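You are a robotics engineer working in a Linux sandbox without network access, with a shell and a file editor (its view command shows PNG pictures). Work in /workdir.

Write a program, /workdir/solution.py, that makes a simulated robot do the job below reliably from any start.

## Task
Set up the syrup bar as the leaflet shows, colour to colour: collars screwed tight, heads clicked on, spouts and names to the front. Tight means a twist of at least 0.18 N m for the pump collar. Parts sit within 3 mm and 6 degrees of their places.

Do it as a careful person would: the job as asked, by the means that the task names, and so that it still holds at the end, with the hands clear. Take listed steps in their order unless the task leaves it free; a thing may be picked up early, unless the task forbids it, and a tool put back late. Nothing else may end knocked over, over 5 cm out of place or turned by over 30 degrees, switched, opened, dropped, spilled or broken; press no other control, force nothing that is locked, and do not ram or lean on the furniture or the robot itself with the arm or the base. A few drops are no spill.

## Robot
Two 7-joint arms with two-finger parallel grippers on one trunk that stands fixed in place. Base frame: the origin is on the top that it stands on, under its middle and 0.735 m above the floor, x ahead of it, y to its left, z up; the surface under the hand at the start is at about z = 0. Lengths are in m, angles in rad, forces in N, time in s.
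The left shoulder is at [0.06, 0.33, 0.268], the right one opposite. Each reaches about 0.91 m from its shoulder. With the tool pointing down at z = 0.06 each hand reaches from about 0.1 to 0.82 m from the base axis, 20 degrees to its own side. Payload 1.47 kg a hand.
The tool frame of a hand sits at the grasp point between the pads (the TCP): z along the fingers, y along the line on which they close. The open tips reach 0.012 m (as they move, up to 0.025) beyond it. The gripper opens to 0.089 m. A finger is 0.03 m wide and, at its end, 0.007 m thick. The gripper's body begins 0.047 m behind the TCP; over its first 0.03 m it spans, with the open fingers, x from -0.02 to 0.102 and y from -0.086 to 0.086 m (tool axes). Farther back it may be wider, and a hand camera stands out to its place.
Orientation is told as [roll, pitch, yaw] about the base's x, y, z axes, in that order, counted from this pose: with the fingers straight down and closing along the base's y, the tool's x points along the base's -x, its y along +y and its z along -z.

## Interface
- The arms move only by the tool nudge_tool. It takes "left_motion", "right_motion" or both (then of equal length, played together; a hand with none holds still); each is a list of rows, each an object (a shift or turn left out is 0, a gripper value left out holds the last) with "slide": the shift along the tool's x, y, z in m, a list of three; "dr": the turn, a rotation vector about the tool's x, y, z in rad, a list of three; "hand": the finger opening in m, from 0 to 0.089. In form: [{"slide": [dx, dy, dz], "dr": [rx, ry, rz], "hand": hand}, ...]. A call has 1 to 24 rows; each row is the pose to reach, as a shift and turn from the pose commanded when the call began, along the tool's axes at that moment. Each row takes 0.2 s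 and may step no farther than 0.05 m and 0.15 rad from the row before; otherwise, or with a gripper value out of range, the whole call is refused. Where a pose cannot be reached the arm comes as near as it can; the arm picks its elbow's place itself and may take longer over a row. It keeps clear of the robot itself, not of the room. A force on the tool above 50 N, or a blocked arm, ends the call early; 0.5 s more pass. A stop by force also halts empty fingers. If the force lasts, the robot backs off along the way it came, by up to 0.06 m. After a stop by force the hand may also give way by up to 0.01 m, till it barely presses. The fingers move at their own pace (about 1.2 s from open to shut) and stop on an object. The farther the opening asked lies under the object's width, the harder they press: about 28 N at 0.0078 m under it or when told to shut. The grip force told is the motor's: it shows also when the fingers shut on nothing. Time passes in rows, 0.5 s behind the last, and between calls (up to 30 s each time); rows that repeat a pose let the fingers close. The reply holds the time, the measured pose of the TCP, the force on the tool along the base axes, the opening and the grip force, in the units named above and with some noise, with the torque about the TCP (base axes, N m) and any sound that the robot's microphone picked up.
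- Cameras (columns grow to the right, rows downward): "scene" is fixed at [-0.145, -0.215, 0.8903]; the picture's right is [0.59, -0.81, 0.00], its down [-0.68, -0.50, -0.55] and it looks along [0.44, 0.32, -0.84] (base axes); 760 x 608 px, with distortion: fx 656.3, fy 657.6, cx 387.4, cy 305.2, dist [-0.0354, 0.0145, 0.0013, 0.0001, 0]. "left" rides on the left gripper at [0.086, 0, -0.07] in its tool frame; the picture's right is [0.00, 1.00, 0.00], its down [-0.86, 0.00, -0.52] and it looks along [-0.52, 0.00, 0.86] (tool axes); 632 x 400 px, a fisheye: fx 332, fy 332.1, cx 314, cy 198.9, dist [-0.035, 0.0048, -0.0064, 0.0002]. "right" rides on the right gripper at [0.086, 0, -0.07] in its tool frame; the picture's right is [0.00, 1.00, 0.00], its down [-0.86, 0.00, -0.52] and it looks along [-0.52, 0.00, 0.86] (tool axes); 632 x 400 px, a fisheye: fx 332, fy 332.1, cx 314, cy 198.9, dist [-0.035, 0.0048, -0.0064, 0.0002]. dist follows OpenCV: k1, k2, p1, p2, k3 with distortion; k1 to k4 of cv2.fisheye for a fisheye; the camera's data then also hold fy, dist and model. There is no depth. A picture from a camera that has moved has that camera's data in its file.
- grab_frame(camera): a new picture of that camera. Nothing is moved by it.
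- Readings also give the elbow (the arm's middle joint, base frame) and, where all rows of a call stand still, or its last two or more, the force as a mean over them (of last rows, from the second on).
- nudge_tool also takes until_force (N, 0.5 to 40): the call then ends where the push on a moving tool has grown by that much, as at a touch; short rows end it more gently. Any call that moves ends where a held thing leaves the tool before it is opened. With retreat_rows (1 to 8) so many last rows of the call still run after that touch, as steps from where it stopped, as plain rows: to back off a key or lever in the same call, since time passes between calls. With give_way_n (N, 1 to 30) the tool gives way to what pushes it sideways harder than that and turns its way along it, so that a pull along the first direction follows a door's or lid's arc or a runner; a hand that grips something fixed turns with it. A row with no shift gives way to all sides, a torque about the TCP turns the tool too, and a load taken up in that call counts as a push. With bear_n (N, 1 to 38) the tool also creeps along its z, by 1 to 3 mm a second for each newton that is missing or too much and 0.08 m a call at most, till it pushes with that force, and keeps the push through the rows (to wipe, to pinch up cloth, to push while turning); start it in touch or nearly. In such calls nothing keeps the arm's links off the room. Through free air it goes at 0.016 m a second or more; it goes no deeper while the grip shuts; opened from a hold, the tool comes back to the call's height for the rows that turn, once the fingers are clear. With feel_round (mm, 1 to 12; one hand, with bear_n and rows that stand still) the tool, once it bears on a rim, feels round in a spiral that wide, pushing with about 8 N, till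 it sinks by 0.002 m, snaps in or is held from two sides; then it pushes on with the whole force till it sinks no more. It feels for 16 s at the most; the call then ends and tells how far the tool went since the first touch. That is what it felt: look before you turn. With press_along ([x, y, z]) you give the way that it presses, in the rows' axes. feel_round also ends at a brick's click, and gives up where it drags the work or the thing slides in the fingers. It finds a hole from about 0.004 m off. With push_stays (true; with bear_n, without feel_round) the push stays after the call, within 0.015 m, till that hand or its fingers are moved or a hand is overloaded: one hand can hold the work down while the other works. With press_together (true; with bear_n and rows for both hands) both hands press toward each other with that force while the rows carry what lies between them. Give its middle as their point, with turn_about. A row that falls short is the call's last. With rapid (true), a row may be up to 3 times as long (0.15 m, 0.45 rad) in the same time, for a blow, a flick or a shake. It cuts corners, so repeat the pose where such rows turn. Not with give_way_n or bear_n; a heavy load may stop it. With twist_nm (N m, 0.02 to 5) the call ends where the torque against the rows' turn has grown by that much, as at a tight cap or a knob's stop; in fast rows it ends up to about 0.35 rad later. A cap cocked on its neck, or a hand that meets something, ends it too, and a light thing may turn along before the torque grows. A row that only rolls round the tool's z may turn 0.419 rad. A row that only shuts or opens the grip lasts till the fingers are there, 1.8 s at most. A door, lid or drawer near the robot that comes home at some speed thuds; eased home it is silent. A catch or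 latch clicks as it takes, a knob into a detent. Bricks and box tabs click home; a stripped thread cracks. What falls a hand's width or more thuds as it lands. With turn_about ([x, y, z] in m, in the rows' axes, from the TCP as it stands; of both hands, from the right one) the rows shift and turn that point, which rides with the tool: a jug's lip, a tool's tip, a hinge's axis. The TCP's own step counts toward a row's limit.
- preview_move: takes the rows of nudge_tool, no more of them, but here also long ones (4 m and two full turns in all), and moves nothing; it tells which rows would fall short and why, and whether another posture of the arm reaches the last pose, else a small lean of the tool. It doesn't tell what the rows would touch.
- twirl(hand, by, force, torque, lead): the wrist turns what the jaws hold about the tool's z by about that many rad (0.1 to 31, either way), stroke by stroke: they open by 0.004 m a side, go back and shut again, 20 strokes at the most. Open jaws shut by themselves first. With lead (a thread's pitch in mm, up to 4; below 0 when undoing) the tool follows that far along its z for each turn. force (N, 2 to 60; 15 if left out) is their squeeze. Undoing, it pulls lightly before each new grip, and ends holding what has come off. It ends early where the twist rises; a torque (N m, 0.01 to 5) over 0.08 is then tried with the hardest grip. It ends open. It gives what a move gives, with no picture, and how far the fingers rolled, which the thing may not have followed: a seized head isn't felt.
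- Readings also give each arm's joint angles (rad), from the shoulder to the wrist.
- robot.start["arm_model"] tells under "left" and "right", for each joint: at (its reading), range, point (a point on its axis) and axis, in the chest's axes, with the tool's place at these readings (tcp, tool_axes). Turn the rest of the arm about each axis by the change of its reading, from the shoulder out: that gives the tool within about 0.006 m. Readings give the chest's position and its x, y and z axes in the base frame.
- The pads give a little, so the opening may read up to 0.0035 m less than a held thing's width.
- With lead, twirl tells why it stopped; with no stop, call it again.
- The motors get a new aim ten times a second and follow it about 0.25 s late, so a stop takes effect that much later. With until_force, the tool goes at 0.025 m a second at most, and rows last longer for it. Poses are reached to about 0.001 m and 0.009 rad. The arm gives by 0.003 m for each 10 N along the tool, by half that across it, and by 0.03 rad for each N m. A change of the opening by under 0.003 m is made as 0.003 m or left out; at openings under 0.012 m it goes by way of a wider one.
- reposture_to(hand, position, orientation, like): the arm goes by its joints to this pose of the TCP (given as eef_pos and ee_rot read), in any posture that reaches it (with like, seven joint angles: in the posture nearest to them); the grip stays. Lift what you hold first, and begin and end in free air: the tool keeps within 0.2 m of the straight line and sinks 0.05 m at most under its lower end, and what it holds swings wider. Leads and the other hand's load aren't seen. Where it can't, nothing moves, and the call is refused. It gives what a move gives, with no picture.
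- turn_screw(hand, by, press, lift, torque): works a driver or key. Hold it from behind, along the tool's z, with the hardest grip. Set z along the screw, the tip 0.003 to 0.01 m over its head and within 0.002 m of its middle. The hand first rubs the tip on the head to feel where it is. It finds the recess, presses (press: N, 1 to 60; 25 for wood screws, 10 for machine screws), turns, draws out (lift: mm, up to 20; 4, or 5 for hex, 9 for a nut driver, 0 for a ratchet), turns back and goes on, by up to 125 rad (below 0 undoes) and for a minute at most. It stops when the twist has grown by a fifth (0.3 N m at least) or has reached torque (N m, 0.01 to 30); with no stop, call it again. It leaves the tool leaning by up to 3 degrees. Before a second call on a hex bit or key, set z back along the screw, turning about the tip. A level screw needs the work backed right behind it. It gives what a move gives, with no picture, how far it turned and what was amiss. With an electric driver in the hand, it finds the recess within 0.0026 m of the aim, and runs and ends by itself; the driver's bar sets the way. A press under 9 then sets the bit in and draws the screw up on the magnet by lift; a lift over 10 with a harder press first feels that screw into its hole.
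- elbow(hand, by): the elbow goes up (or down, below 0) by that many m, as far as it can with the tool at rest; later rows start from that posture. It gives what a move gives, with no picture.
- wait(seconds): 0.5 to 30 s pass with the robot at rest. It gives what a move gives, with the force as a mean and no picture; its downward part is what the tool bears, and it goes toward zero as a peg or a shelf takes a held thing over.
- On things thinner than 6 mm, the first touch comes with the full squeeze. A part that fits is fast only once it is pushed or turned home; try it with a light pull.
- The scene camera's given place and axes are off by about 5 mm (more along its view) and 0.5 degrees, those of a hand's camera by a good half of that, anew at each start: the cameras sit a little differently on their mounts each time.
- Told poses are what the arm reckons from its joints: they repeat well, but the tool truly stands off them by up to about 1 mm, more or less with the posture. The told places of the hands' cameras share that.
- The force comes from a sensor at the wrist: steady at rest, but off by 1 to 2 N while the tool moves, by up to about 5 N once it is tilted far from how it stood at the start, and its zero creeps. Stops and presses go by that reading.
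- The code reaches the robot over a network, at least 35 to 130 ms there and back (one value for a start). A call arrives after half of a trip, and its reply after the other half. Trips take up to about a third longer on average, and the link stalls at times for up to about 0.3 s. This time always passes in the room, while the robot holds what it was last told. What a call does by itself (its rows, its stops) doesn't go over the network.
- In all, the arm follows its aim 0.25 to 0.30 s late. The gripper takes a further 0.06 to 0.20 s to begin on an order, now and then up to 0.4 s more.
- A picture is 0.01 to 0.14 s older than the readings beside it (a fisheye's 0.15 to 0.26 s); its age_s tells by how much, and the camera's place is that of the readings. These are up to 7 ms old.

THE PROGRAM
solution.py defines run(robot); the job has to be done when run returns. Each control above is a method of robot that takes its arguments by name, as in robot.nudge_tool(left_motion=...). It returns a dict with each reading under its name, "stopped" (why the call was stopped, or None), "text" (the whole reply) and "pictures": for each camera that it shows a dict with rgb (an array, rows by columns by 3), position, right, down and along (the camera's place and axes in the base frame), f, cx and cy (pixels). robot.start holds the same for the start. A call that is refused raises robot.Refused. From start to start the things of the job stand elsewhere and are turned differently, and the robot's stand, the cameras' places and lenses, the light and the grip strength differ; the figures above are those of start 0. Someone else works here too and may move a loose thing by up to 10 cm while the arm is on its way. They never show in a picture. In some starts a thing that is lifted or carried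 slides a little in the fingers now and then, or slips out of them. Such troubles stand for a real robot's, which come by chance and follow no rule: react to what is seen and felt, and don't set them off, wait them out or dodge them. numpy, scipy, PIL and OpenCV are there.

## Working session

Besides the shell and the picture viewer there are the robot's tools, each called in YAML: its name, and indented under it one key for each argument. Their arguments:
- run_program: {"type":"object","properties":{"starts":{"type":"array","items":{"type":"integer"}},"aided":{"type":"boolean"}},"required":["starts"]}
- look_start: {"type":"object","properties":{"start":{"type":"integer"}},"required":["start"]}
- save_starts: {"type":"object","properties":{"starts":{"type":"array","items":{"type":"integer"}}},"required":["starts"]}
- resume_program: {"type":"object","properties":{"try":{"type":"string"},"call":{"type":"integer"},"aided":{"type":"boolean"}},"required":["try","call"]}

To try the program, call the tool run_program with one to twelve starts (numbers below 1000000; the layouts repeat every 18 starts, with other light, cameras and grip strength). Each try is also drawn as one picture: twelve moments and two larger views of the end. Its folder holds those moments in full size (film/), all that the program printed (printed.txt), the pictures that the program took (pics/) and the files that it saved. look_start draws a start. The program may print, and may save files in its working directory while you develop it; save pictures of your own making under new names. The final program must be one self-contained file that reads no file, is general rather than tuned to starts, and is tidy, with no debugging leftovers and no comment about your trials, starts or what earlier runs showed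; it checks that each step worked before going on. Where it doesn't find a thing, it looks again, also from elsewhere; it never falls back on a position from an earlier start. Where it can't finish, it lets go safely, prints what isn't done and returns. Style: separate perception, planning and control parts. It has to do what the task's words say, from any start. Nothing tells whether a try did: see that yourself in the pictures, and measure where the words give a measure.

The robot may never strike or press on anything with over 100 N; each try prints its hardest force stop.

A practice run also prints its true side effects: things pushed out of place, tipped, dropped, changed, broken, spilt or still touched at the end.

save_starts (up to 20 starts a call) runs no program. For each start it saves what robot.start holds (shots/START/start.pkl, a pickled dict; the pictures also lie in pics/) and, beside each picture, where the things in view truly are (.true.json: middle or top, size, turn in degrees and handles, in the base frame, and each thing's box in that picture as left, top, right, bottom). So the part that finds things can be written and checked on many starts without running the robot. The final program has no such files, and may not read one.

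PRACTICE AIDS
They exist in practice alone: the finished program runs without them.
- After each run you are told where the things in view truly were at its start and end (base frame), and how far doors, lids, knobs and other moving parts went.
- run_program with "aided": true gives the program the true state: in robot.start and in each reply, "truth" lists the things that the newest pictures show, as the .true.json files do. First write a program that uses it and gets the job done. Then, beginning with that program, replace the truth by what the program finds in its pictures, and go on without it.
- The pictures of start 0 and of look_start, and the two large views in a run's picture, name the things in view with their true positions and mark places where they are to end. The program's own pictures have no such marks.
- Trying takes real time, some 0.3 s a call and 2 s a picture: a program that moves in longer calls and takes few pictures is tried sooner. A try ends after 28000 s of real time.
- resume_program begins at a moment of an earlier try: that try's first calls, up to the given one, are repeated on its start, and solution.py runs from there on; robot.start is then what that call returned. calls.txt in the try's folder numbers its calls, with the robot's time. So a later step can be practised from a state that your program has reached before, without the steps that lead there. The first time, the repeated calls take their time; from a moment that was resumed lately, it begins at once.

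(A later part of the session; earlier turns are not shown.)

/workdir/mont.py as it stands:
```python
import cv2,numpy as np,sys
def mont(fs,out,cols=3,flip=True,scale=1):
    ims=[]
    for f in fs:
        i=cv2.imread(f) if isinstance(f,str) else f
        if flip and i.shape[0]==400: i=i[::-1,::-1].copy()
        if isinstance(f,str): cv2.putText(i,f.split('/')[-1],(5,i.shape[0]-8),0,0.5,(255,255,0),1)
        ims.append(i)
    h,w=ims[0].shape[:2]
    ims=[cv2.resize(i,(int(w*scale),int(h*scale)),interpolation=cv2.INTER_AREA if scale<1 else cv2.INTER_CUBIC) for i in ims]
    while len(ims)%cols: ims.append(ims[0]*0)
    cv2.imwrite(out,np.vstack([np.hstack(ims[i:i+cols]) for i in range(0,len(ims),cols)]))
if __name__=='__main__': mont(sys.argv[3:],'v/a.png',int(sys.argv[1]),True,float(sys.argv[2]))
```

```bash
cd /workdir && sed -n 1,200p src/f_planning.py
```

```text
# ======================================================================================
# Planning: grasps, clearances and paths
# ======================================================================================

class Grip(NamedTuple):
    pinch: tuple        # in the part's frame
    pad: tuple          # the same point in the tool's frame
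    floor: float        # the fingertips stay above this height of the part
    width: float
    opening: float
    squeeze: float      # the opening asked for to hold it
    yaws: tuple         # of the tool about the pinch
    leans: tuple        # of the tool about the closing line, best first; below 0 lowers the camera
    fits: tuple         # the yaws at which the part fits its seat
    entry: float = 0.0  # height above its seat at which it may first touch
    force: float = 0.0  # with which it is set on its seat
    proud: float = 0.0  # how far above its seat it rests until it is fastened
    spare: float = 0.0  # how much higher still it may be let go
    end: tuple = (0, 0, 0)      # turns all this about the pinch, to take another end than the top
    run_in: float = 0.0         # for this last stretch the hand comes along its fingers instead of straight down


ROUND = tuple(np.arange(12) * np.pi / 6)
SQUARE = ROUND[::3]
ALONG, ACROSS = (0, np.pi), (np.pi / 2, -np.pi / 2)
ABOUT_ACROSS = tuple(np.outer((1, 0.8, 1.2), ACROSS).flat)
UPRIGHT = (0, -0.25, 0.25, -0.45)
FAR_OVER = (0, -0.3, 0.3, -0.55, 0.55, -0.75, 0.75)
GRIPS = {
    'bottle': Grip((0, 0, 0.078), (0, 0, 0.009), 0.05, 0.0495, 0.076, 0.0, SQUARE, UPRIGHT + (0.45, -0.65, 0.65),
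                   SQUARE, entry=0.026, force=6, spare=0.012),
    'pump': Grip((0, 0, 0.011), (0, 0, 0.019), 0.0045, 0.0147, 0.035, 0.0, ROUND, UPRIGHT,
                 ROUND, entry=0.108, force=5, spare=0.012),
    'collar': Grip((0, 0, 0.009), (0, 0, 0.017), 0.002, 0.037, 0.056, 0.0, ROUND, UPRIGHT,
                   ROUND, entry=0.057, force=4, proud=0.006, spare=0.006),
    'head': Grip((0, 0, 0.021), (0, 0, 0.007), 0.003, 0.0255, 0.045, 0.0, ABOUT_ACROSS, UPRIGHT,
                 (0,), entry=0.013, force=4, proud=0.006, spare=0.0025),
    'card': Grip((0, 0, 0.038), (-0.006, 0, 0.0155), 0.02, 0.052, 0.064, 0.048, ACROSS[:1],
                 (-0.55, -0.47, -0.65, -0.4, -0.8), (0,), entry=0.016, force=4, spare=0.008),
    'caddy': Grip((0, -0.0328, 0.025), (0, 0, 0.017), 0.018, 0.0485, 0.066, 0.0, ALONG, UPRIGHT[:3], (0,)),
    'rack': Grip((0, 0, 0.116), (0, 0, 0.006), 0.09, 0.044, 0.066, 0.0, ALONG, UPRIGHT, (0,)),
}


def end_grip(kind, middle, cover, depth, end=(0, np.pi, 0), corner=0.0, **changes):
    """A grip from any side that leaves the other end of a part free for the other hand.

    The fingers cover the part from its end to this far beyond the middle, and their tips pass its axis by the depth.
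    The corner is how far off the middle of their width they pinch it.
    """
    leans = (0, *np.outer((1, 0.9, 1.1, 0.8, 1.2, 0.7, 1.3, 0.55, 0.2), ACROSS).flat)
    return GRIPS[kind]._replace(pinch=(0, 0, middle), floor=middle - cover, leans=leans, fits=(), end=end, **changes,
                                pad=(corner, 0, fingertip(changes.get('width', GRIPS[kind].width)) - depth))


# The grips by which a fallen part goes from the table, and from hand to hand, to its seat.
RESCUES = {
    'bottle': (GRIPS['bottle'], end_grip('bottle', 0.06, -0.005, 0.014)),
    'pump': (GRIPS['pump']._replace(yaws=SQUARE), end_grip('pump', 0, -0.003, 0.006, width=0.0164, yaws=SQUARE)),
    'collar': (GRIPS['collar']._replace(yaws=SQUARE), end_grip('collar', 0.009, 0.007, 0.007)),
    'head': (GRIPS['head']._replace(floor=0.013),
             end_grip('head', 0.01, 0, 0.006, width=0.021, opening=0.034, yaws=SQUARE + (0.23, -0.23, 2.91, -2.91))),
    'card': (GRIPS['card'], *[end_grip('card', 0.023, cover, 0.002, (0, turn, 0), yaws=ACROSS, width=width,
                                       opening=width + 0.009, squeeze=width - 0.004)
                              for cover in (-0.006, 0.012) for turn, width in zip(SQUARE, (0.052, 0.046) * 2)]),
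}
# Grips that only serve to get a part out of a tight spot.
HAULS = {
    # by the neck
    'bottle': (end_grip('bottle', 0.112, 0.01, 0.008, (0, 0, 0), width=0.028, opening=0.045),),
    # by the stem or by the tube
    'pump': (end_grip('pump', 0.036, 0.012, 0.004, (0, 0, 0), width=0.008, opening=0.022, yaws=SQUARE),
             end_grip('pump', -0.05, 0.015, 0.003, width=0.0055, opening=0.02, yaws=SQUARE)),
    # leaning far over, or by top and bottom
    'collar': (GRIPS['collar']._replace(leans=FAR_OVER, opening=0.05),
               *[end_grip('collar', 0.009, 0.03, 0.003, (turn, 0, 0), width=0.018, opening=0.032, yaws=ALONG)
                 for turn in ACROSS]),
    # by its back and the tip of its spout, or by top and bottom
    'head': (Grip((0, -0.016, 0.016), (0, 0, 0.008), 0.003, 0.057, 0.072, 0.051, ALONG, FAR_OVER, ()),
             *[end_grip('head', 0.012, 0.03, 0.003, (turn, 0, 0), width=HEAD_TOP, opening=0.038, yaws=ALONG)
               for turn in ACROSS]),
    # with the corners of the pads
    'card': tuple(end_grip('card', 0.023, 0.04, 0.002, (0, turn, 0), corner, yaws=ACROSS, width=width - 0.002,
                           opening=width + 0.009, squeeze=width - 0.006)
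                  for corner in (-0.015, 0.015) for turn, width in zip(SQUARE, (0.052, 0.046) * 2)),
}
OVER_ALL = 0.215        # nothing on the table but the leaflet is this high
ROOMY = 0.015           # more clearance than this earns nothing
SLIDING_ROOM = 0.012    # round a thing that is slid over the table
SWEEP = np.array([0.5, 0.5, 0.3, 0.3, 0.2, 0.2, 0.08])      # about how far a radian of each joint moves the hand
DETOURS = np.random.default_rng(0).normal(size=(80, 7)) * [0.4, 0.4, 0, 0.5, 0.2, 0.4, 1.0]


def tool_down(x, y, z, yaw, lean=0.0):
    return flat_pose(x, y, yaw, z) @ pose_of(turn=TOOL_DOWN) @ pose_of(turn=(0, lean, 0))


def lowest_fingertip(tool, gap):
    corners = [(x, y * (gap / 2 + 0.007), fingertip(gap)) for x in (-0.015, 0.015) for y in (-1, 1)]
    return carry(tool, corners)[:, 2].min()


def grasps_of(grip):
    """Tool poses in a part's frame, each with a price for being less handy."""
    for yaw, (rank, lean) in itertools.product(grip.yaws, enumerate(grip.leans)):
        tool = tool_down(*grip.pinch, yaw, lean) @ inverse(pose_of(grip.pad))
        tool = raised(tool, max(grip.floor - lowest_fingertip(tool, grip.width), 0))
        yield turn_about(grip.pinch, grip.end) @ tool, 0.25 * rank


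def gripped(kind, grip, seen, grasp):
    """The pose in the tool's frame of a part that was seen there, once the pads have centred and squared it."""
    in_hand = pose_of(seen[:3, 3], grasp[:3, :3].T) if kind == 'bottle' else seen
    return shifted(in_hand, carry(seen, grip.pinch) * [1, 0, 1] - carry(in_hand, grip.pinch))


def upright_lean(in_hand):
    """The lean of the tool at which a held part is upright."""
    return np.arctan2(in_hand[0, 2], -in_hand[2, 2])


def finger_balls(gap):
    """Balls in the tool's frame that cover the fingers."""
    rows = (((-0.011, 0, 0.011), 0.004, 0.0045, 0.0045), ((-0.011, 0.011), 0.004, 0.014, 0.005),
            ((-0.007, 0.007), 0.008, 0.028, 0.009), ((-0.007, 0.007), 0.008, 0.043, 0.009),
            ((0,), 0.019, 0.064, 0.017), ((0,), 0.036, 0.072, 0.011), ((0,), 0.022, 0.085, 0.02))
    return [(x, sign * (gap / 2 + out), fingertip(gap) - back, radius)
            for sign in (-1, 1) for xs, out, back, radius in rows for x in xs]


def load_balls(thing, in_hand):
    """Balls in the tool's frame that cover a held part."""
    balls = []
    for solid in thing.solids:
        radius = length(solid.half[:2]) if solid.corner < solid.half[0] else solid.half[0]
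        balls += [(*carry(in_hand @ solid.frame, (0, 0, z)), radius)
                  for z in np.linspace(-1, 1, 5) * max(solid.half[2] - radius / 2, 0)]
    return balls


def headroom(tool, balls):
    """How far the tool has to rise for the balls that ride on it to pass over everything."""
    balls = np.vstack([LINK_BALLS[LINK_BALLS[:, 0] == TOOL, 1:], balls])
    return OVER_ALL - (carry(tool, balls[:, :3])[:, 2] - balls[:, 3]).min()


def column(tool, balls, run_in):
    """Tool poses on the way from this one, back by the run-in and then straight up, to where it can travel."""
    *slant, foot = [backed(tool, back) for back in np.linspace(0, run_in, 4 if run_in else 1)]
    rise = max(headroom(foot, balls), 0.04)
    return slant + [raised(foot, share * rise) for share in (0, 0.08, 0.2, 0.4, 0.7, 1)]


def other(side):
    return SIDES[1 - SIDES.index(side)]


def high_posture(side, heading, radius, height, roll=0.0):
    """A posture with the tool pointing down; the heading counts outward from straight ahead."""
    heading = -MIRROR[side] * heading
    x, y = SHOULDER[side][:2] + radius * np.array([np.cos(heading), np.sin(heading)])
    return postures_for(side, [tool_down(x, y, height, heading + np.pi - MIRROR[side] * roll)])[0][0]


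PARKS = {side: [high_posture(side, heading, *fold) for heading in (0.8, 1.3, 0.3, 1.8, 2.3, 2.8, -0.2)
                for fold in ((0.3, 0.42), (0.42, 0.42), (0.3, 0.42, 1.5), (0.2, 0.42, 1.5), (0.42, 0.55))]
         for side in SIDES}


def gaps_between(middles, radii, balls):
    """For balls at an array of places, the gap to the nearest of a list of fixed balls."""
    return (cdist(middles.reshape(-1, 3), balls[:, :3]) - balls[:, 3]).min(1).reshape(middles.shape[:-1]) - radii


def body_room(gap):
    """What a gap between parts of the robot is worth: the robot itself keeps them 1 to 3 cm apart."""
    return 0.6 * (gap - 0.014)


class Space:
    """The room that one arm has among the things, the mast and the other arm."""

    def __init__(self, side, things, riding, idle=None, idle_riding=tuple(finger_balls(WIDE_OPEN))):
        """riding: balls of the fingers and their load; idle: the other arm's posture, if it is settled."""
        self.side, self.riding = side, riding
        self.obstacles = obstacles_of(things)
        balls = np.column_stack(arm_balls(other(side), np.zeros(7) if idle is None else idle, idle_riding))
        self.bodies = np.vstack([balls[:6] if idle is None else balls, MAST_BALLS])
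        self.snags = [thing.pose for thing in things if (thing.kind, thing.colour) == ('snag', side)]
        self.links = np.concatenate([LINK_BALLS[:, 0], np.full(len(riding), TOOL + 1)])

    def from_bodies(self, postures):
        middles, radii = arm_balls(self.side, postures, self.riding)
        return body_room(gaps_between(middles, radii, self.bodies)[:, self.links >= 2].min(1))

    def from_robot(self, postures):
        middles, radii = arm_balls(self.side, postures, self.riding)
        low, far = self.links <= 2, self.links >= 5
```

```bash
cd /workdir && ls runs/048_start280/pics | head -40; ls runs/048_start280/pics | tail -12; cat runs/048_start280/pics/$(ls runs/048_start280/pics | grep json | tail -1); cat pc.py; wc -l dbg.py; ls *.py | tr '\n' ' '
```

```text
000_left.json
000_left.png
000_right.json
000_right.png
000_scene.json
000_scene.png
006_left.json
006_left.png
010_right.json
010_right.png
014_left.json
014_left.png
017_left.json
017_left.png
021_left.json
021_left.png
025_left.json
025_left.png
030_left.json
030_left.png
033_right.json
033_right.png
040_right.json
040_right.png
044_right.json
044_right.png
048_right.json
048_right.png
052_right.json
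052_right.png
055_right.json
055_right.png
063_left.json
063_left.png
071_right.json
071_right.png
078_left.json
078_left.png
083_right.json
083_right.png
614_right.json
614_right.png
618_left.json
618_left.png
621_right.json
621_right.png
624_left.json
624_left.png
627_left.json
627_left.png
630_left.json
630_left.png
{"position": [0.4448, 0.4768, 0.4495], "right": [0.2954, -0.9553, -0.0014], "down": [-0.8165, -0.2533, 0.5189], "along": [-0.4961, -0.1522, -0.8549], "f": 332.0, "cx": 314.0, "cy": 198.9, "fy": 332.1, "dist": [-0.035, 0.0048, -0.0064, 0.0002], "model": "fisheye", "age_s": 0.215}"""pc.py cols scale run:call ... : montage of the pictures of these grab_frame calls"""
import sys,glob,os
from mont import mont
fs=[]
for a in sys.argv[3:]:
    run,call=a.split(':'); d=glob.glob(f'runs/{run}')[0]
    calls=[int(l.split()[0]) for l in open(d+'/calls.txt') if 'grab_frame' in l]
    P=sorted(glob.glob(d+'/pics/*.png'),key=lambda f:int(os.path.basename(f).split('_')[0]))[-len(calls):]
    fs.append(P[calls.index(int(call))])
mont(fs,'v/b.png',int(sys.argv[1]),True,float(sys.argv[2])); print(fs)
81 dbg.py
base.py build.py cal.py cam.py cs.py dbg.py dbg233.py dbg268.py dev.py dv.py e1.py e10.py e11.py e12.py e13.py e14.py e15.py e16.py e17.py e18.py e19.py e2.py e20.py e21.py e22.py e23.py e24.py e25.py e3.py e4.py e5.py e6.py e7.py e8.py e9.py ed.py exp1.py exp2.py fl.py hd.py ih.py ih2.py k0.py kin.py lint.py mkroom.py mock.py mockx_fall.py mockx_jitter.py mockx_tele.py mont.py ov.py pc.py rs.py sh0.py sh1.py solution.py spheres.py st1.py sv.py t1.py t10.py t11.py t2.py t3.py t4.py t5.py t6.py t7.py t8.py t9.py tries.py truth.py uc.py x.py x10.py x11.py x12.py x2.py x3.py x4.py x5.py x6.py x7.py x8.py x9.py 
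```

```bash
cd /workdir && sed -n 200,300p src/f_planning.py; cat dbg.py; head -30 sv.py rs.py
```

```text
        low, far = self.links <= 2, self.links >= 5
        itself = body_room(length(middles[:, far, None] - middles[:, None, low]) - radii[far, None] - radii[low])
        return np.minimum(itself.min((1, 2)), self.from_bodies(postures))

    def clearance(self, postures, floor=0.0):
        """The least gap round the arm at each posture. Down at the table the hand needs less room."""
        middles, radii = arm_balls(self.side, postures, self.riding)
        fingers = self.links > TOOL
        things = np.minimum(self.obstacles.distance(middles), middles[..., 2] - floor) - radii
        things -= np.select([self.links < TOOL, self.links == TOOL], [0.01, 0.002], 0.0)
        if not floor:
            things[:, self.links == TOOL] *= 1.6
            things[:, fingers] = 4 * (self.obstacles.distance(middles[:, fingers]) - radii[fingers])
        return np.minimum(things[:, self.links > 2].min(1), self.from_robot(postures))

    def rate(self, columns):
        """For lists of tool poses: the postures along each and its price, which is inf where it is not clear."""
        columns = np.asarray(columns)
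        joints, valid = postures_for(self.side, columns.reshape(-1, 4, 4))
        joints, valid = joints.reshape(*columns.shape[:2], 7), valid.reshape(columns.shape[:2]).all(1)
        valid &= np.abs(np.diff(joints, axis=1)).max((1, 2), initial=0) < 1.0
        gap, body_gap = np.full((2, len(columns)), -1.0)
        if valid.any():
            gap[valid], body_gap[valid] = (room(joints[valid].reshape(-1, 7)).reshape(valid.sum(), -1).min(1)
                                           for room in (self.clearance, self.from_robot))
        price = (2 * ramp(gap, ROOMY, 0) + 1.5 * ramp(gap, 0.005, 0) + 3 * ramp(body_gap, 0.012, 0.004)
                 + 2 * (np.abs(joints[..., 6]).max(1) / 2.85) ** 6 + ramp(joints[..., 3].max(1), 2.9, 3.15)
                 + np.interp(joints[..., 3].min(1), (0.6, 1.0, 1.9), (1.8, 0.45, 0))
                 + ramp(np.abs(joints[..., 4]).max(1), 0.8, 2.0)
                 + sum(1.5 * ramp(-np.abs((columns[:, 0] - snag) * [1, 1, 1, 10]).max((1, 2)), -0.8, 0)
                       for snag in self.snags))
        return joints, np.where(gap > 0, price, np.inf)

    def path(self, start, goal):
        """Postures that lead from start to goal high over the table, or None."""
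        floor = OVER_ALL - 0.02
        at_ends = self.clearance(np.array([start, goal]), floor).min() - 0.003
        routes = [[goal]]
        for radius, height in ((0.42, 0.42), (0.3, 0.42), (0.2, 0.42), (0.2, 0.32), (0.3, 0.5), (0.16, 0.5),
                               (0.55, 0.38)):
            bent = high_posture(self.side, 0, radius, height) * [0, 1, 1, 1, 1, 1, 0]
            leave, arrive = (bent + end * [1, 0, 0, 0, 0, 0, 1] for end in (start, goal))
            routes += [[(leave + arrive) / 2, goal], [leave, goal], [arrive, goal], [leave, arrive, goal]]
        detours = (start + goal) / 2 + DETOURS
        routes += [[via, goal] for via in detours[in_range(detours)] if tool_at(self.side, via)[2, 2] < -0.8]
        for needed, route in itertools.product((ROOMY, 0.005), routes):
            legs = list(zip([start] + route, route))
            swept = np.vstack([np.linspace(a, b, 2 + int(np.abs(b - a) @ SWEEP / 0.012)) for a, b in legs])
            if self.clearance(swept, floor).min() >= min(needed, at_ends):
                return [stop for a, b in legs for stop in np.linspace(a, b, 2 + int(np.abs(b - a)[:6].max()))[1:]]
        return None


def parks_for(side, postures, things, riding, idle):
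    """Postures of the other arm that leave room for these of this arm, the best first."""
    parks = [idle] + list(itertools.compress(PARKS[other(side)], Space(
        other(side), things, finger_balls(WIDE_OPEN)).clearance(np.array(PARKS[other(side)])) > ROOMY))
    room = np.minimum([Space(side, [], riding, park).from_bodies(postures).min() for park in parks], 0.03).round(3)
    return [parks[k] for k in np.argsort(-room, kind='stable') if room[k] > 0]


def plan_travel(side, postures, things, riding, now):
    """Paths for the other arm to make way and for this arm to reach the last of the postures, or None."""
    idle = other(side)
    aside = Space(idle, things, finger_balls(WIDE_OPEN), now[side], riding)
    for park in parks_for(side, postures, things, riding, now[idle]):
        away = [] if park is now[idle] else aside.path(now[idle], park)
        there = None if away is None else Space(side, things, riding, park).path(now[side], postures[-1])
        if there:
            return away, there
    return None


def plan_sidestep(side, tool, things, riding, idle, distances):
    """The tool pose, at one of these distances from the given one, from which the way up is clearest."""
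    shifts = np.unique([(far * np.cos(a), far * np.sin(a), 0) for far in distances for a in ROUND], axis=0)
    stages = [(share, 0) for share in (0.4, 0.7)] + [(1, up) for up in np.linspace(0, headroom(tool, riding), 16)]
    tools = [shifted(tool, share * shift + up * UP) for shift in shifts for share, up in stages]
    postures, valid = postures_for(side, tools)
    room = np.where(valid, Space(side, things, riding, idle).clearance(postures), -1).reshape(len(shifts), -1).min(1)
    return shifted(tool, shifts[np.argmax(np.minimum(room, ROOMY) - 0.05 * length(shifts))])


class Reach(NamedTuple):
    price: float
    side: str
    choice: int             # which of the tool poses on offer
    postures: np.ndarray    # from the tool pose up to where the arm travels


def reaches(tools, things, fingers, loads=None, sides=SIDES, run_in=0.0):
    """The ways to get to any of the tool poses from above, the cheapest first; loads has balls for each pose."""
    columns = [column(tool, fingers + load, run_in) for tool, load in zip(tools, loads or itertools.repeat([]))]
    found = []
    for side in sides:
        postures, prices = Space(side, things, fingers).rate(columns)
        found += [Reach(prices[k], side, k, postures[k]) for k in np.flatnonzero(np.isfinite(prices))]
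    return sorted(found, key=lambda reach: reach.price)


def has_room(reach, things, fingers, now):
import pickle, time, traceback
class DBG:
    job=None; lines=[]; n=0; t=0; truth=[]; events=[]; t0=time.time(); stopped=None; STOP=99
    @classmethod
    def say(c,*a):
        c.lines.append(f'{c.t:5.0f} p{c.n-1:<3d} '+' '.join(map(str,a))); open('log.txt','a').write(c.lines[-1]+'\n')
    @classmethod
    def reply(c,r):
        c.t=r.get('time',c.t)
        if r.get('truth'): c.truth=r['truth']; c.watch()
        odd={k:v for k,v in r.items() if k=='heard' or 'leant' in k or 'reach' in k or 'short' in k}
        if odd or (r.get('stopped') and 'as was asked' not in r['stopped']): c.say('   reply',str(r.get('stopped'))[:150],odd)
    @classmethod
    def picture(c,p,cam,arms):
        q=dict(p); q['rgb']=cv2.imencode('.png',np.ascontiguousarray(p['rgb']))[1]
        j=c.job; st=[(t.kind,t.colour,t.pose) for t in j.scene.things] if j else []
        pickle.dump(dict(n=c.n,cam=cam,pic=q,q={h:a.joints for h,a in arms.items()},gaps={h:a.gap for h,a in arms.items()},tools={h:a.pose for h,a in arms.items()},
            mounts={h:a.mount.copy() for h,a in arms.items()},things=st,truth=c.truth,load={h:(a.hold.part.kind,a.hold.part.colour,a.hold.in_hand) for h,a in arms.items() if a.hold}),open(f'views{c.n//40:02d}.pkl','ab')); c.n+=1
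    @classmethod
    def true_of(c,t,pose):
        out=[]
        for o in c.truth:
            if o['name'].split()[-1]==t.kind and (t.kind in('collar','caddy') or o['name'].startswith(t.colour)):
                mid={'bottle':(0,0,.061),'pump':(0,0,-.032),'collar':(0,0,.009),'head':(0,-.016,.012),'card':(0,0,.023),'caddy':(0,0,.02)}[t.kind]
                out.append(((carry(pose,mid)-o['centre'])*1000,o))
        if not out: return ''
        e,o=min(out,key=lambda e:length(e[0])); s=f" err {e.round(1)} true {o['yaw']} {o['tilt']}"
        for a in c.job.hands.arms.values():
            if a.hold and str(a.hold.part)==str(t): s+=f" inh {(carry(inverse(a.pose),o['centre'])*1000).round(1)}"
        return s
    @classmethod
    def fit(c,body,views,shares,seen,tag='fit'):
        c.say('  ',tag,'; '.join(f'{t} {a:.2f}/{b:.2f}' for t,a,b in zip(body,shares,seen)),(body[0].pose[:3,3]*1000).round(1),f'{np.degrees(yaw_of(body[0].pose)):.1f} {np.degrees(tilt_of(body[0].pose)):.1f}',c.true_of(body[0],body[0].pose))
    @classmethod
    def note(c,what,t,arm,show=True):
        c.say(what if show else '   '+what,t,arm.side[0],(arm.pose[:3,3]*1000).round(1),'F',arm.force,'gap',arm.gap,'q',arm.joints.round(1))
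    @classmethod
    def survey(c,j):
        c.say('survey',[str(t) for t in j.scene.missing()],[(a.mount[:3,3]*1000).round(1) for a in j.arms.values()])
    @classmethod
    def trouble(c,j):
        c.say('TROUBLE',traceback.format_exc().strip().split('\n')[-1]); c.STOP-=1
        if c.STOP<=0: j.troubles=99
    @classmethod
    def found(c,t):
        if t.pose is not None: c.say('found',t,np.round(t.score,2),(t.pose[:3,3]*1000).round(1),f'{np.degrees(tilt_of(t.pose)):.0f}',c.true_of(t,t.pose))
    @classmethod
    def tried(c,*a): pass
    @classmethod
    def picked(c,arm): pass
    last={}; RESUME=None
    @classmethod
    def watch(c):
        held=[str(a.hold.part).split()[-1] for a in c.job.hands.arms.values() if a.hold] if c.job else []
        for o in c.truth:
            seen=c.last.setdefault(o['name'],[]); k=min(seen,key=lambda p:length(np.subtract(p['centre'],o['centre'])),default=None)
            d=9 if k is None else length(np.subtract(k['centre'],o['centre']))
            if o['name']=='pump collar' and len(seen)<3 and d>.01: seen.append(o); continue
            if k is None: seen.append(o); continue
            if d>.004 or abs(o['tilt']-k['tilt'])>4:
                if o['centre'][2]<.07 and o['name'].split()[-1] not in held or o['tilt']>20: c.say('MOVED',o['name'],k['centre'],'->',o['centre'],o['yaw'],o['tilt'])
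                if o['name']=='pump collar': seen.append(o)
                else: seen[:]=[o]
    @classmethod
    def snap(c,j):
        T=j.scene.things
        pickle.dump(dict(poses=[t.pose for t in T],done=[t in j.done for t in T],mounts={h:a.mount for h,a in j.hands.arms.items()}),open(f'snap{c.t:.1f}.pkl','wb'))
    @classmethod
    def resume(c,j):
        if not c.RESUME: return False
        d=pickle.load(open(c.RESUME,'rb'))
        for t,p,k in zip(j.scene.things,d['poses'],d['done']):
            t.pose=p
            if k: j.done.add(t); j.clicked.add(t)
        for h,a in j.hands.arms.items(): a.mount[:]=d['mounts'][h]
        j.hands.survey=lambda:None
        if any(d['done']): globals()['plan_caddy_slide']=lambda *a:None
        return True
    @classmethod
    def end(c): print('done',len(c.job.done),'pictures',c.n,'cpu %.0f'%time.process_time())
np.set_printoptions(suppress=True,linewidth=200)
==> sv.py <==
"""offline survey on debug runs"""
from dv import *
from truth import truth
for d in sys.argv[1:]:
    s=int(d.split('start')[1]); M={h:np.eye(4) for h in SIDES}
    if os.path.exists(f'runs/{d}/log.pkl'):
        V,M=logviews('runs/'+d); V=V[:11]; TT=[from_truth(t) for t in truth(s%18)]; V0=startviews(s)
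    else:
        R=runviews(d); n=int([l for l in open(f'runs/{d}/log.txt') if 'survey' in l][0].split()[1][1:])+1; R=R[:n]; V=[rv(r) for r in R]
        for v in V:
            if v.cam in M: v.mount=M[v.cam]
        V0=V[:3]; V=[v for v in V if v.fisheye]; TT=[from_truth(t) for r in R for t in r['truth']]
    S=Scene(); S.find_room(V0); S.find_room(V); t2=time.time(); S.survey(V,list(M.values())); t3=time.time(); out=''
    for t in S.loose:
        if t.pose is None: out+=f' {t.kind[:3]}:NONE{getattr(t,"score",(0,))[0]:.2f}'; continue
        o=min((o for o in TT if o.kind==t.kind and (t.kind=='collar' or o.colour==t.colour)),key=lambda o:apart(o.pose,t.pose))
        per={'bottle':np.pi/2,'pump':1e-3,'collar':1e-3}.get(t.kind,2*np.pi); e=apart(o.pose,t.pose)*1000; a=abs(np.degrees(wrap(yaw_of(t.pose)-yaw_of(o.pose),per)))
        out+=f' {t.kind[:3] if t.colour in(None,"yellow") else ""}{support(t,V,S.things)[0]*100:.0f}'+(f'/{e:.1f}/{a:.1f}' if e>2.5 or a>(.9 if t.kind=='card' else 4) else '')
    print(d,'%.0fs'%(t3-t2),out,flush=True)

==> rs.py <==
"""feasibility of rescues on the fallen parts of run 026"""
from dv import *
import time
def cases(starts=(9,10,11,12,13,14)):
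    for s in starts:
        R=runviews(f'026_start{s}'); first=next(r for r in R if r['things'] and r['things'][1][2] is not None and r['n']>10)
        final=pickle.load(open(max(glob.glob(f'runs/026_start{s}/snap*'),key=lambda f:float(f.split('snap')[1][:-4])),'rb'))['poses']
        for i in range(1,16):
            if final[i] is None or tilt_of(final[i])<.1: continue
            S=Scene()
            for t,u in zip(S.things,first['things']): t.pose=u[2]
            p=S.things[i]; p.pose=final[i]
            for t in S.loose[1:]:
                if KINDS.index(t.kind)<KINDS.index(p.kind): t.pose=seat_of(t.kind,t.colour,S.caddy.pose)
            yield s,S,p
NOW={h:high_posture(h,.8,.3,.42) for h in SIDES}
def desc(kind,grip,grasp): return f"g{RESCUES[kind].index(grip)}/{np.degrees(np.arccos(-(inverse(pose_of(turn=grip.end))@grasp)[2,2])):.0f}"
if __name__=='__main__':
  for s,S,p in cases():
    if sys.argv[1:] and p.kind not in sys.argv[1:]: continue
    t0=time.time(); T=plan_rescue(p,S.seat(p),S.things,NOW); out=f'{s} {p} tilt {np.degrees(tilt_of(p.pose)):.0f} {(p.pose[:3,3]*1000).round()}'
    if T:
        out+=f' {T.price:.1f}: {T.pick.side[0]} {desc(p.kind,T.grip,T.grasp)} {T.pick.price:.1f}'; side,grip,g=T.pick.side,T.grip,T.grasp; p.pose=None
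        for _ in range(4):
            if grip.fits: break
            M=plan_pass(p,grip,inverse(g),S.seat(p),S.things,side,NOW)
            if not M: out+=' NOPASS'; break
            side,grip,g=other(side),M.grip,M.grasp; out+=f' > {side[0]} {desc(p.kind,grip,g)} {M.price:.1f}'
    else: out+=' NONE '+str({h:round(float(v.min()),1) for h,v in prices_to_seat(p.kind,S.seat(p),S.others(p)).items()})
    print(out,f'{time.time()-t0:.0f}s',flush=True)
```

```bash
cd /workdir && cat src/d_vision.py
```

```text
# ======================================================================================
# Perception: pictures, outlines of models in them, fits and searches
# ======================================================================================

def ramp(values, low, high):
    return np.clip((values - low) / (high - low), 0, 1)


# How much a pixel looks like a paint, from its logarithmic red/green, green/blue and brightness
# relative to the wood of the table.
PAINTS = {
    'red': lambda rg, gb, light: ramp(rg - 0.25 * np.maximum(gb, 0), 0.12, 0.28),
    'green': lambda rg, gb, light: ramp(np.minimum(0.75 * gb, 0) - rg, 0.14, 0.32),
    'yellow': lambda rg, gb, light: np.interp(
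        gb - 1.5 * np.maximum(np.abs(rg) - 0.17, 0), (-0.2, 0.1, 0.3), (-0.6, 0, 1)),
    'black': lambda rg, gb, light: np.maximum(
        ramp(-gb, 0.14, 0.28) * ramp(-light, -0.2, 0.15) * ramp(-rg, -0.05, 0.08),
        ramp(-light, 0.65, 1.15) * ramp(-np.abs(rg + 0.08), -0.3, -0.2)),
    'white': lambda rg, gb, light: ramp(-gb, 0.1, 0.22) * ramp(light, -0.6, -0.3) * ramp(-np.abs(rg + 0.2), -0.3, -0.2),
    'wood': lambda rg, gb, light: ramp(-np.hypot(1.5 * rg, gb), -0.25, -0.12),
    'walnut': lambda rg, gb, light: 2.5 * np.clip(0.5 * rg - light, -0.5, 1.2),
    'pine': lambda rg, gb, light: 2.5 * (light - rg - gb),
    'shade': lambda rg, gb, light: -2.5 * light,
    'any': lambda rg, gb, light: 0 * light,
}
CELL = 0.004
TABLE_GRID = np.stack(np.meshgrid(np.arange(240) * CELL - 0.1, np.arange(384) * CELL - 0.56, indexing='ij'), -1)
MOUNT_SLACK = (0.004, 0.004, 0.004, 0.01, 0.01, 0.01)
EDGES_PER_VIEW = 25      # more edge points of one thing in one view than this tell nothing new
SHOWN_ABOVE = {'card': HOLDER_TOP + 0.001, 'pump': RACK_TOP - 0.001}      # where they stand upright


class View:
    """A picture, its camera, and the parts of the robot that may hide things in it."""

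    def __init__(self, picture, mount, robot_solids, fingertips=None):
        self.told = pose_of(picture['position'],
                            Rotation.from_matrix(np.column_stack(
                                [picture['right'], picture['down'], picture['along']])).as_matrix())
        self.mount, self.robot_solids, self.fingertips = mount, robot_solids, fingertips
        self.fisheye = picture.get('model') == 'fisheye'
        self.focal = np.array([picture['f'], picture.get('fy', picture['f'])])
        self.centre = np.array([picture['cx'], picture['cy']])
        self.dist = np.array(picture.get('dist', np.zeros(5)), float)
        self.rgb = cv2.GaussianBlur(np.asarray(picture['rgb'], np.float32), (0, 0), 0.7)
        self.size = np.array(self.rgb.shape[1::-1])
        logs = np.log(self.rgb + 8)
        tones = np.dstack([logs[..., 0] - logs[..., 1], logs[..., 1] - logs[..., 2], logs[..., 1]])
        self.tones = tones - self.wood_tone(tones[::3, ::3].reshape(-1, 3))
        self.maps = {}

    @staticmethod
    def wood_tone(tones):
        wood = np.array([0.26, 0.37, 4.75], np.float32)
        for width in (0.16, 0.12, 0.1):
            near = tones[(length(tones[:, :2] - wood[:2]) < width) & (tones[:, 2] > 4.0)]
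            if len(near) > 300:
                wood = np.median(near, axis=0)
        return wood

    @property
    def pose(self):
        return self.told @ self.mount

    def paint(self, name):
        if name not in self.maps:
            self.maps[name] = PAINTS[name](*np.moveaxis(self.tones, 2, 0)).astype(np.float32)
        return self.maps[name]

    def project(self, points):
        """Pixels of points; those behind or far beside the camera land well outside the picture."""
        pose, k = self.pose, self.dist
        local = (points - pose[:3, 3]) @ pose[:3, :3]
        radius = length(local[..., :2])[..., None] + 1e-12
        angle = np.arctan2(radius, local[..., 2:])
        if self.fisheye:
            t = angle ** 2
            flat = local[..., :2] / radius * angle * (1 + t * (k[0] + t * (k[1] + t * (k[2] + t * k[3]))))
        else:
            flat = local[..., :2] / radius * np.tan(np.minimum(angle, 1.0))
            t = (flat ** 2).sum(-1, keepdims=True)
            flat = (flat * (1 + t * (k[0] + t * (k[1] + t * k[4])) + 2 * (flat @ k[[3, 2]])[..., None])
                    + t * k[[3, 2]])
        return self.centre + self.focal * np.where(angle < 1.05, flat, 3.0)

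    def shows(self, pixels):
        return np.all((pixels > 3) & (pixels < self.size - 4), axis=-1)

    def sample(self, image, pixels):
        """Values of an image at a two-dimensional array of pixels."""
        return cv2.remap(image, pixels.astype(np.float32), None, cv2.INTER_LINEAR, borderMode=cv2.BORDER_REPLICATE)


class Outline:
    """The points of a thing's silhouette that should show as edges in a view."""

    def __init__(self, thing, pose, view, scenery, spacing=3.0):
        eye, above = view.pose[:3, 3], SHOWN_ABOVE.get(thing.kind, -1) if tilt_of(pose) < 0.5 else -1
        traces = {k: self.trace(carry(pose, solid.corners), eye, spacing / view.focal[0], solid.least_points)
                  for k, solid in enumerate(thing.solids) if solid.paint}
        points, outward = (np.vstack(part) for part in zip(*traces.values()))
        source = np.concatenate([[k] * len(trace[0]) for k, trace in traces.items()])
        paints = np.array([str(solid.paint) for solid in thing.solids])[source]
        outward *= length(points - eye)[:, None] / view.focal[0]
        own = Obstacles([(solid, pose) for solid in thing.solids])
        free = self.unhidden(own, eye, points + 1.5 * outward, paints, source) & (points[:, 2] > above)
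        self.whole = max(free.sum(), 1)
        free &= view.shows(view.project(points))
        for step in (0.0, 3.0, -3.0):
            free[free] = self.unhidden(scenery, eye, (points + step * outward)[free], paints[free])
        self.view, self.points, self.paints = view, points[free], paints[free]
        self.close = ramp(-length(self.points - eye), -0.25, -0.19)      # from near by, an edge of any colour tells
        self.pixels = view.project(self.points)
        self.slopes = np.stack([view.project(self.points + 1e-4 * axis) - self.pixels
                                for axis in np.eye(3)], -1) / 1e-4
        tangents = np.einsum('nij,nj->ni', self.slopes, np.cross(self.points - eye, outward[free]))
        self.normals = unit(tangents[:, ::-1] * [1, -1])

    @staticmethod
    def trace(corners, eye, spacing, least):
        """Points round a convex body as seen from the eye, and the way out from it at each."""
        ahead = unit(corners.mean(0) - eye)
        across = unit(np.cross(ahead, [0.1, 0.9, 0.4]))
        local = (corners - eye) @ np.column_stack([across, np.cross(ahead, across), ahead])
        flat = local[:, :2] / np.maximum(local[:, 2:], 0.01)
        ring = corners[cv2.convexHull(flat.astype(np.float32), returnPoints=False)[:, 0]]
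        ring = np.vstack([ring, ring[:1]])
        rays = unit(ring - eye)
        run = np.concatenate([[0], np.cumsum(length(np.diff(rays, axis=0)))])
        count = int(np.clip(run[-1] / spacing, least, 150))
        marks = (np.arange(count) + 0.5) * run[-1] / count
        side = np.searchsorted(run, marks) - 1
        points = np.column_stack([np.interp(marks, run, ring[:, i]) for i in range(3)])
        return points, unit(np.cross(rays[side + 1], rays[side]))

    @staticmethod
    def unhidden(obstacles, eye, points, paints, source=None):
        """Nothing stands before the points, and what lies behind them has another paint."""
        if not obstacles.solids:
            return np.ones(len(points), bool)
        entry = obstacles.entries(eye, points)
        if source is not None:
            entry[np.arange(len(points)), source] = np.inf
        first = entry.min(1)
        behind = np.array([str(solid.paint) for solid in obstacles.solids])[entry.argmin(1)]
        alike = (behind == paints) | (behind == 'finger') & (paints == 'black')
        return np.isinf(first) | ((1 - first) * length(points - eye) < 0.004) & ~alike

    def contrast(self, pixels, width=2.0):
        """How much more each point's paint shows inside than outside; pixels is (points, tries, 2)."""
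        result = np.zeros(pixels.shape[:2])
        for name in set(self.paints):
            mine, image = self.paints == name, self.view.paint(name)
            step = width * self.normals[mine, None]
            result[mine] = self.view.sample(image, pixels[mine] - step) - self.view.sample(image, pixels[mine] + step)
        return np.clip(result, -0.5, 1)

    def edges(self, reach):
        """How far out from each point its edge lies in the picture (pixels), and how clearly."""
        steps = np.arange(-reach - 1, reach + 1.25, 0.5)
        line = self.pixels[:, None] + steps[:, None] * self.normals[:, None]
        tangents = self.normals[:, None, ::-1] * [1, -1]
        colours = sum(self.view.sample(self.view.rgb, line + k * tangents) for k in (-1, 0, 1)) / 3
        change = length(colours[:, 2:] - colours[:, :-2])
        peaks = (change[:, 1:-1] >= change[:, :-2]) & (change[:, 1:-1] > change[:, 2:])
        clear = (ramp(change[:, 1:-1] / (length(colours[:, 2:-2]) + 30), 0.01, 0.07)
                 * np.maximum(self.contrast(line[:, 2:-2]), 0.4 * self.close[:, None] * (reach <= 3)) * peaks)
        best = (clear * change[:, 1:-1] ** 0.5 * np.exp(-0.5 * (steps[2:-2] / reach) ** 2)).argmax(1)
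        rows = np.arange(len(best))
        before, top, after = (change[rows, best + k] for k in range(3))
        between = (after - before) / np.maximum(2 * (2 * top - before - after), 1e-6)
        return steps[best + 2] + 0.5 * np.clip(between, -0.5, 0.5), clear[rows, best]

    def effect(self, frame):
        """Pixels that the points move outward for shifts along and turns about the axes of a frame."""
        pull = np.einsum('ni,nij->nj', self.normals, self.slopes)
        return np.hstack([pull @ frame[:3, :3], np.cross(self.points - frame[:3, 3], pull) @ frame[:3, :3]])


def scenery_for(thing, view, things):
    if thing is not None and thing is view.fingertips:
        return Obstacles([])
    return Obstacles(view.robot_solids + [placed for each in things if each is not thing for placed in each.placed()])


def adjust(movable, views, things, slack, mounts=(), reaches=(6, 4, 3, 2, 2), pivot=None):
    """Moves things, and camera mounts, until the outlines lie on the edges in the views.

    slack: how far a thing may be off along and about its own origin's base axes (six numbers).
    With a pivot, the things move as one body, along and about the axes of that pose.
    """
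    bodies = [[thing] for thing in movable] if pivot is None else [movable]
    spread = np.array(list(slack) * len(bodies) + list(MOUNT_SLACK) * len(mounts)) + 1e-9
    moved = np.zeros(len(spread))
    sights = [(k, thing, view) for k, body in enumerate(bodies) for thing in body for view in views]
    sights += [(None, view.fingertips, view) for view in views if mounts and view.fingertips]
    for reach in reaches:
        frames = [pose_of(body[0].pose[:3, 3]) if pivot is None else pivot for body in bodies]
        rows, misses, weights = [], [], []
        for k, thing, view in sights:
            outline = Outline(thing, thing.pose, view, scenery_for(thing, view, things))
            if len(outline.points) < 8:
                continue
            row = np.zeros((len(outline.points), len(spread)))
            if k is not None:
                row[:, 6 * k:6 * k + 6] = outline.effect(frames[k])
            for m, mount in enumerate(mounts, len(bodies)):
                if view.mount is mount:
                    row[:, 6 * m:6 * m + 6] = -outline.effect(view.pose)
            miss, clear = outline.edges(reach)
            rows.append(row * spread)
            misses.append(miss)
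            weights.append(clear * min(1.0, EDGES_PER_VIEW / len(miss)))
        if not rows:
            return
        rows, misses, weights = np.vstack(rows), np.concatenate(misses), np.concatenate(weights)
        step = np.zeros(len(spread))
        for scale in np.geomspace(reach, reach / 4, 5):
            weighted = rows.T * weights / (1 + ((misses - rows @ step) / scale) ** 2) ** 2
            step = np.linalg.solve(weighted @ rows + np.eye(len(step)), weighted @ misses - moved)
        moved += step
        changes = [pose_of(*np.split(part, 2)) for part in (step * spread).reshape(-1, 6)]
        for body, frame, change in zip(bodies, frames, changes):
            for thing in body:
                thing.pose = frame @ change @ inverse(frame) @ thing.pose
        for mount, change in zip(mounts, changes[len(bodies):]):
            mount[:] = mount @ change


def support(thing, views, things):
    """The share of a thing's outline that shows as it should, and how many whole outlines were in view."""
    shown = seen = 0.0
    for view in views:
        outline = Outline(thing, thing.pose, view, scenery_for(thing, view, things))
        if len(outline.points):
            shown += outline.edges(2)[1].sum() / outline.whole
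            seen += len(outline.points) / outline.whole
    return shown / max(seen, 1e-6), seen


def evidence(thing, poses, view, things):
    """For each pose, how many points of the outline speak for it, less those that speak against it."""
    scenery = scenery_for(thing, view, things)
    outlines = (Outline(thing, pose, view, scenery) for pose in poses)
    return np.array([np.sum(outline.edges(3)[1] - 0.25) if len(outline.points) else 0 for outline in outlines])


def pattern(thing, pose, views, things):
    """How much the brightness varies over a thing's mark if it has this pose; midway if no view shows the mark."""
    mark, spreads = MARKS[thing.kind], []
    points = carry(pose, mark.points)
    for view in views:
        eye, pixels = view.pose[:3, 3], view.project(points)
        entries = scenery_for(thing, view, things).entries(eye, points.reshape(-1, 3))
        seen = view.shows(pixels) & np.all(entries > 0.98, axis=1).reshape(points.shape[:2])
        if seen.mean() > 0.6 and unit(eye - points.mean((0, 1))) @ pose[:3, :3] @ mark.normal > 0.3:
            light = np.log(view.sample(view.rgb, pixels).mean(2) + 8)
            spreads.append(np.ptp(np.percentile((light - cv2.blur(light, (7, 1)))[seen], (12, 88))))
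    return np.median(spreads or [mark.plain])


def top_view(views, things, paint, height):
    """The paint on a level over the table, averaged over the views, and how many views see each cell.

    Cells that known things hide, or behind which they show that paint, are not seen.
    """
    points = np.dstack([TABLE_GRID, np.full(TABLE_GRID.shape[:2], height)])
    sparse = points[1::3, 1::3]
    total, count = np.zeros((2, *points.shape[:2]), np.float32)
    for view in views:
        pixels, scenery = view.project(points), scenery_for(None, view, things)
        limits = [np.inf if solid.paint == paint else 0.99 for solid in scenery.solids]
        clear = view.shows(pixels[1::3, 1::3])
        clear[clear] = np.all(scenery.entries(view.pose[:3, 3], sparse[clear]) >= limits, axis=1)
        seen = view.shows(pixels) & clear.repeat(3, 0).repeat(3, 1)
        total += seen * np.clip(view.sample(view.paint(paint), pixels), 0, 1)
        count += seen
    return total / np.maximum(count, 1), count


def footprint_filter(solids, rest):
    """A filter for top views: positive under the solids in this rest, negative on a rim round them."""
    shapes = [carry(rest, solid.corners)[:, 1::-1] for solid in solids]
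    half = int(np.abs(np.vstack(shapes)).max() / CELL) + 7
    under = np.zeros((2 * half + 1, 2 * half + 1), np.uint8)
    for corners in shapes:
        cv2.fillConvexPoly(under, cv2.convexHull(np.round(corners / CELL + half).astype(np.int32)), 1)
    rim = cv2.dilate(under, np.ones((11, 11))) - cv2.dilate(under, np.ones((3, 3)))
    return under / under.sum() - rim / rim.sum()


def guesses(thing, views, things, rests, allowed, most=5):
    """Yields poses for each spot at which the top view shows the thing's first paint in about its shape."""
    solids = [solid for solid in thing.solids if solid.paint == thing.solids[0].paint]
    paint, count = top_view(views, things, solids[0].paint, carry(rests[0], solids[0].corners)[:, 2].mean())
    paint *= count / (count + 1)
    scores = np.array([cv2.filter2D(paint, -1, footprint_filter(solids, rest)) for rest in rests]) * allowed
    least = max(0.04, 0.3 * scores.max())
    for _ in range(most):
        _, i, j = np.unravel_index(scores.argmax(), scores.shape)
        here = scores[:, max(i - 2, 0):i + 3, max(j - 2, 0):j + 3].max((1, 2))
        if here.max() < least:
            return
        yield [shifted(rests[k], (*TABLE_GRID[i, j], 0)) for k in np.argsort(-here)[:8] if here[k] > 0.6 * here.max()]
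        scores[:, length(TABLE_GRID - TABLE_GRID[i, j]) < 0.045] = 0


def blobs(thing, views, things, heights, allowed, most=4):
    """Yields the points at which the views agree on a thing's first paint that no known thing accounts for."""
    spread, scores = length(thing.solids[0].half) / 2 / CELL, []
    for height in heights:
        paint, count = top_view(views, things, thing.solids[0].paint, height)
        near, wide = (cv2.GaussianBlur(paint ** 2 * count / (count + 1), (0, 0), k * spread) for k in (1, 4))
        scores.append(near - wide)
    scores = np.array(scores) * allowed
    for _ in range(most):
        level, i, j = np.unravel_index(scores.argmax(), scores.shape)
        thing.score = scores.max()  #D
        if scores.max() < 0.04:
            return
        yield np.array([*TABLE_GRID[i, j], heights[level]])
        scores[:, length(TABLE_GRID - TABLE_GRID[i, j]) < 0.07] = 0


def best_match(thing, views, things, poses, span=0.02, axes=np.eye(3)[:2]):
    """The pose, near one of those given, whose outline has the best contrast in the views; and its score."""
    steps = np.linspace(-span, span, 17)
    shifts = np.stack(np.meshgrid(steps, steps, indexing='ij'), -1).reshape(-1, 2) @ axes
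    sceneries = [scenery_for(thing, view, things) for view in views]
    best = 0.0, None
    for pose in poses:
        total, seen = np.zeros((17, 17)), 0.0
        for view, scenery in zip(views, sceneries):
            if not view.shows(view.project(carry(pose, thing.solids[0].corners))).any():
                continue
            scale = view.focal[0] / apart(view.pose, pose)
            outline = Outline(thing, pose, view, scenery, max(3.0, span * scale / 4))
            if len(outline.points):
                pixels = outline.pixels[:, None] + (outline.slopes @ shifts.T).transpose(0, 2, 1)
                score = outline.contrast(pixels, max(2.0, span * scale / 8)).sum(0).reshape(17, 17) / outline.whole
                total += 0.8 * cv2.dilate(score, np.ones((3, 3))) + 0.2 * score
                seen += len(outline.points) / outline.whole
        total *= 1 - 0.1 * length(shifts).reshape(17, 17) / span
        if total.max() / (seen + 0.3) > best[0]:
            best = total.max() / (seen + 0.3), shifted(pose, shifts[total.argmax()])
    return best


def find_wall(views, things, facing):
    """The pose of the wall that ends the table in about this direction, or None."""
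    wood, count = top_view(views, things, 'wood', 0.0)
    known = cv2.erode((count > 0).astype(np.uint8), np.ones((5, 5))) > 0
    slope = np.dstack(np.gradient(cv2.GaussianBlur(wood, (0, 0), 1)))[known]
    best = 0.15 / CELL, None
    for angle in facing + np.radians(np.arange(-15, 15.5, 0.5)):
        normal = np.array([np.cos(angle), np.sin(angle)])
        cells = np.maximum(TABLE_GRID[known] @ normal / CELL, 0).round().astype(int)
        drop = np.convolve(np.bincount(cells, -slope @ normal), np.ones(5), 'same')
        drop[:int(0.5 / CELL)] = 0
        if drop.max() > best[0]:
            best = drop.max(), flat_pose(*(normal * drop.argmax() * CELL), angle - np.pi / 2)
    return best[1]
```

View /workdir/runs/048_start280/film/11_1244s.png

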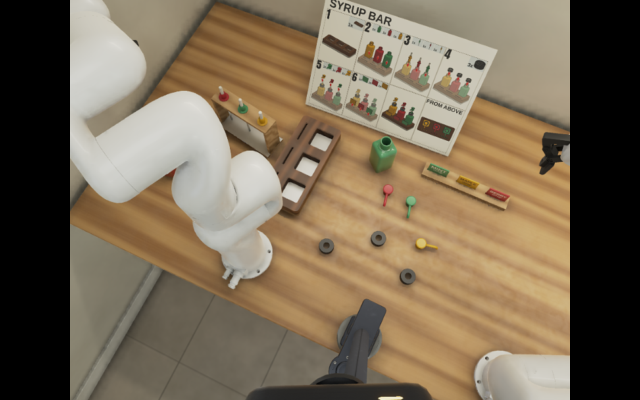

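save_starts:
  starts: [280]

```text
shots/280: start.pkl, pics/000_scene.true.json, pics/000_right.true.json, pics/000_left.true.json
```

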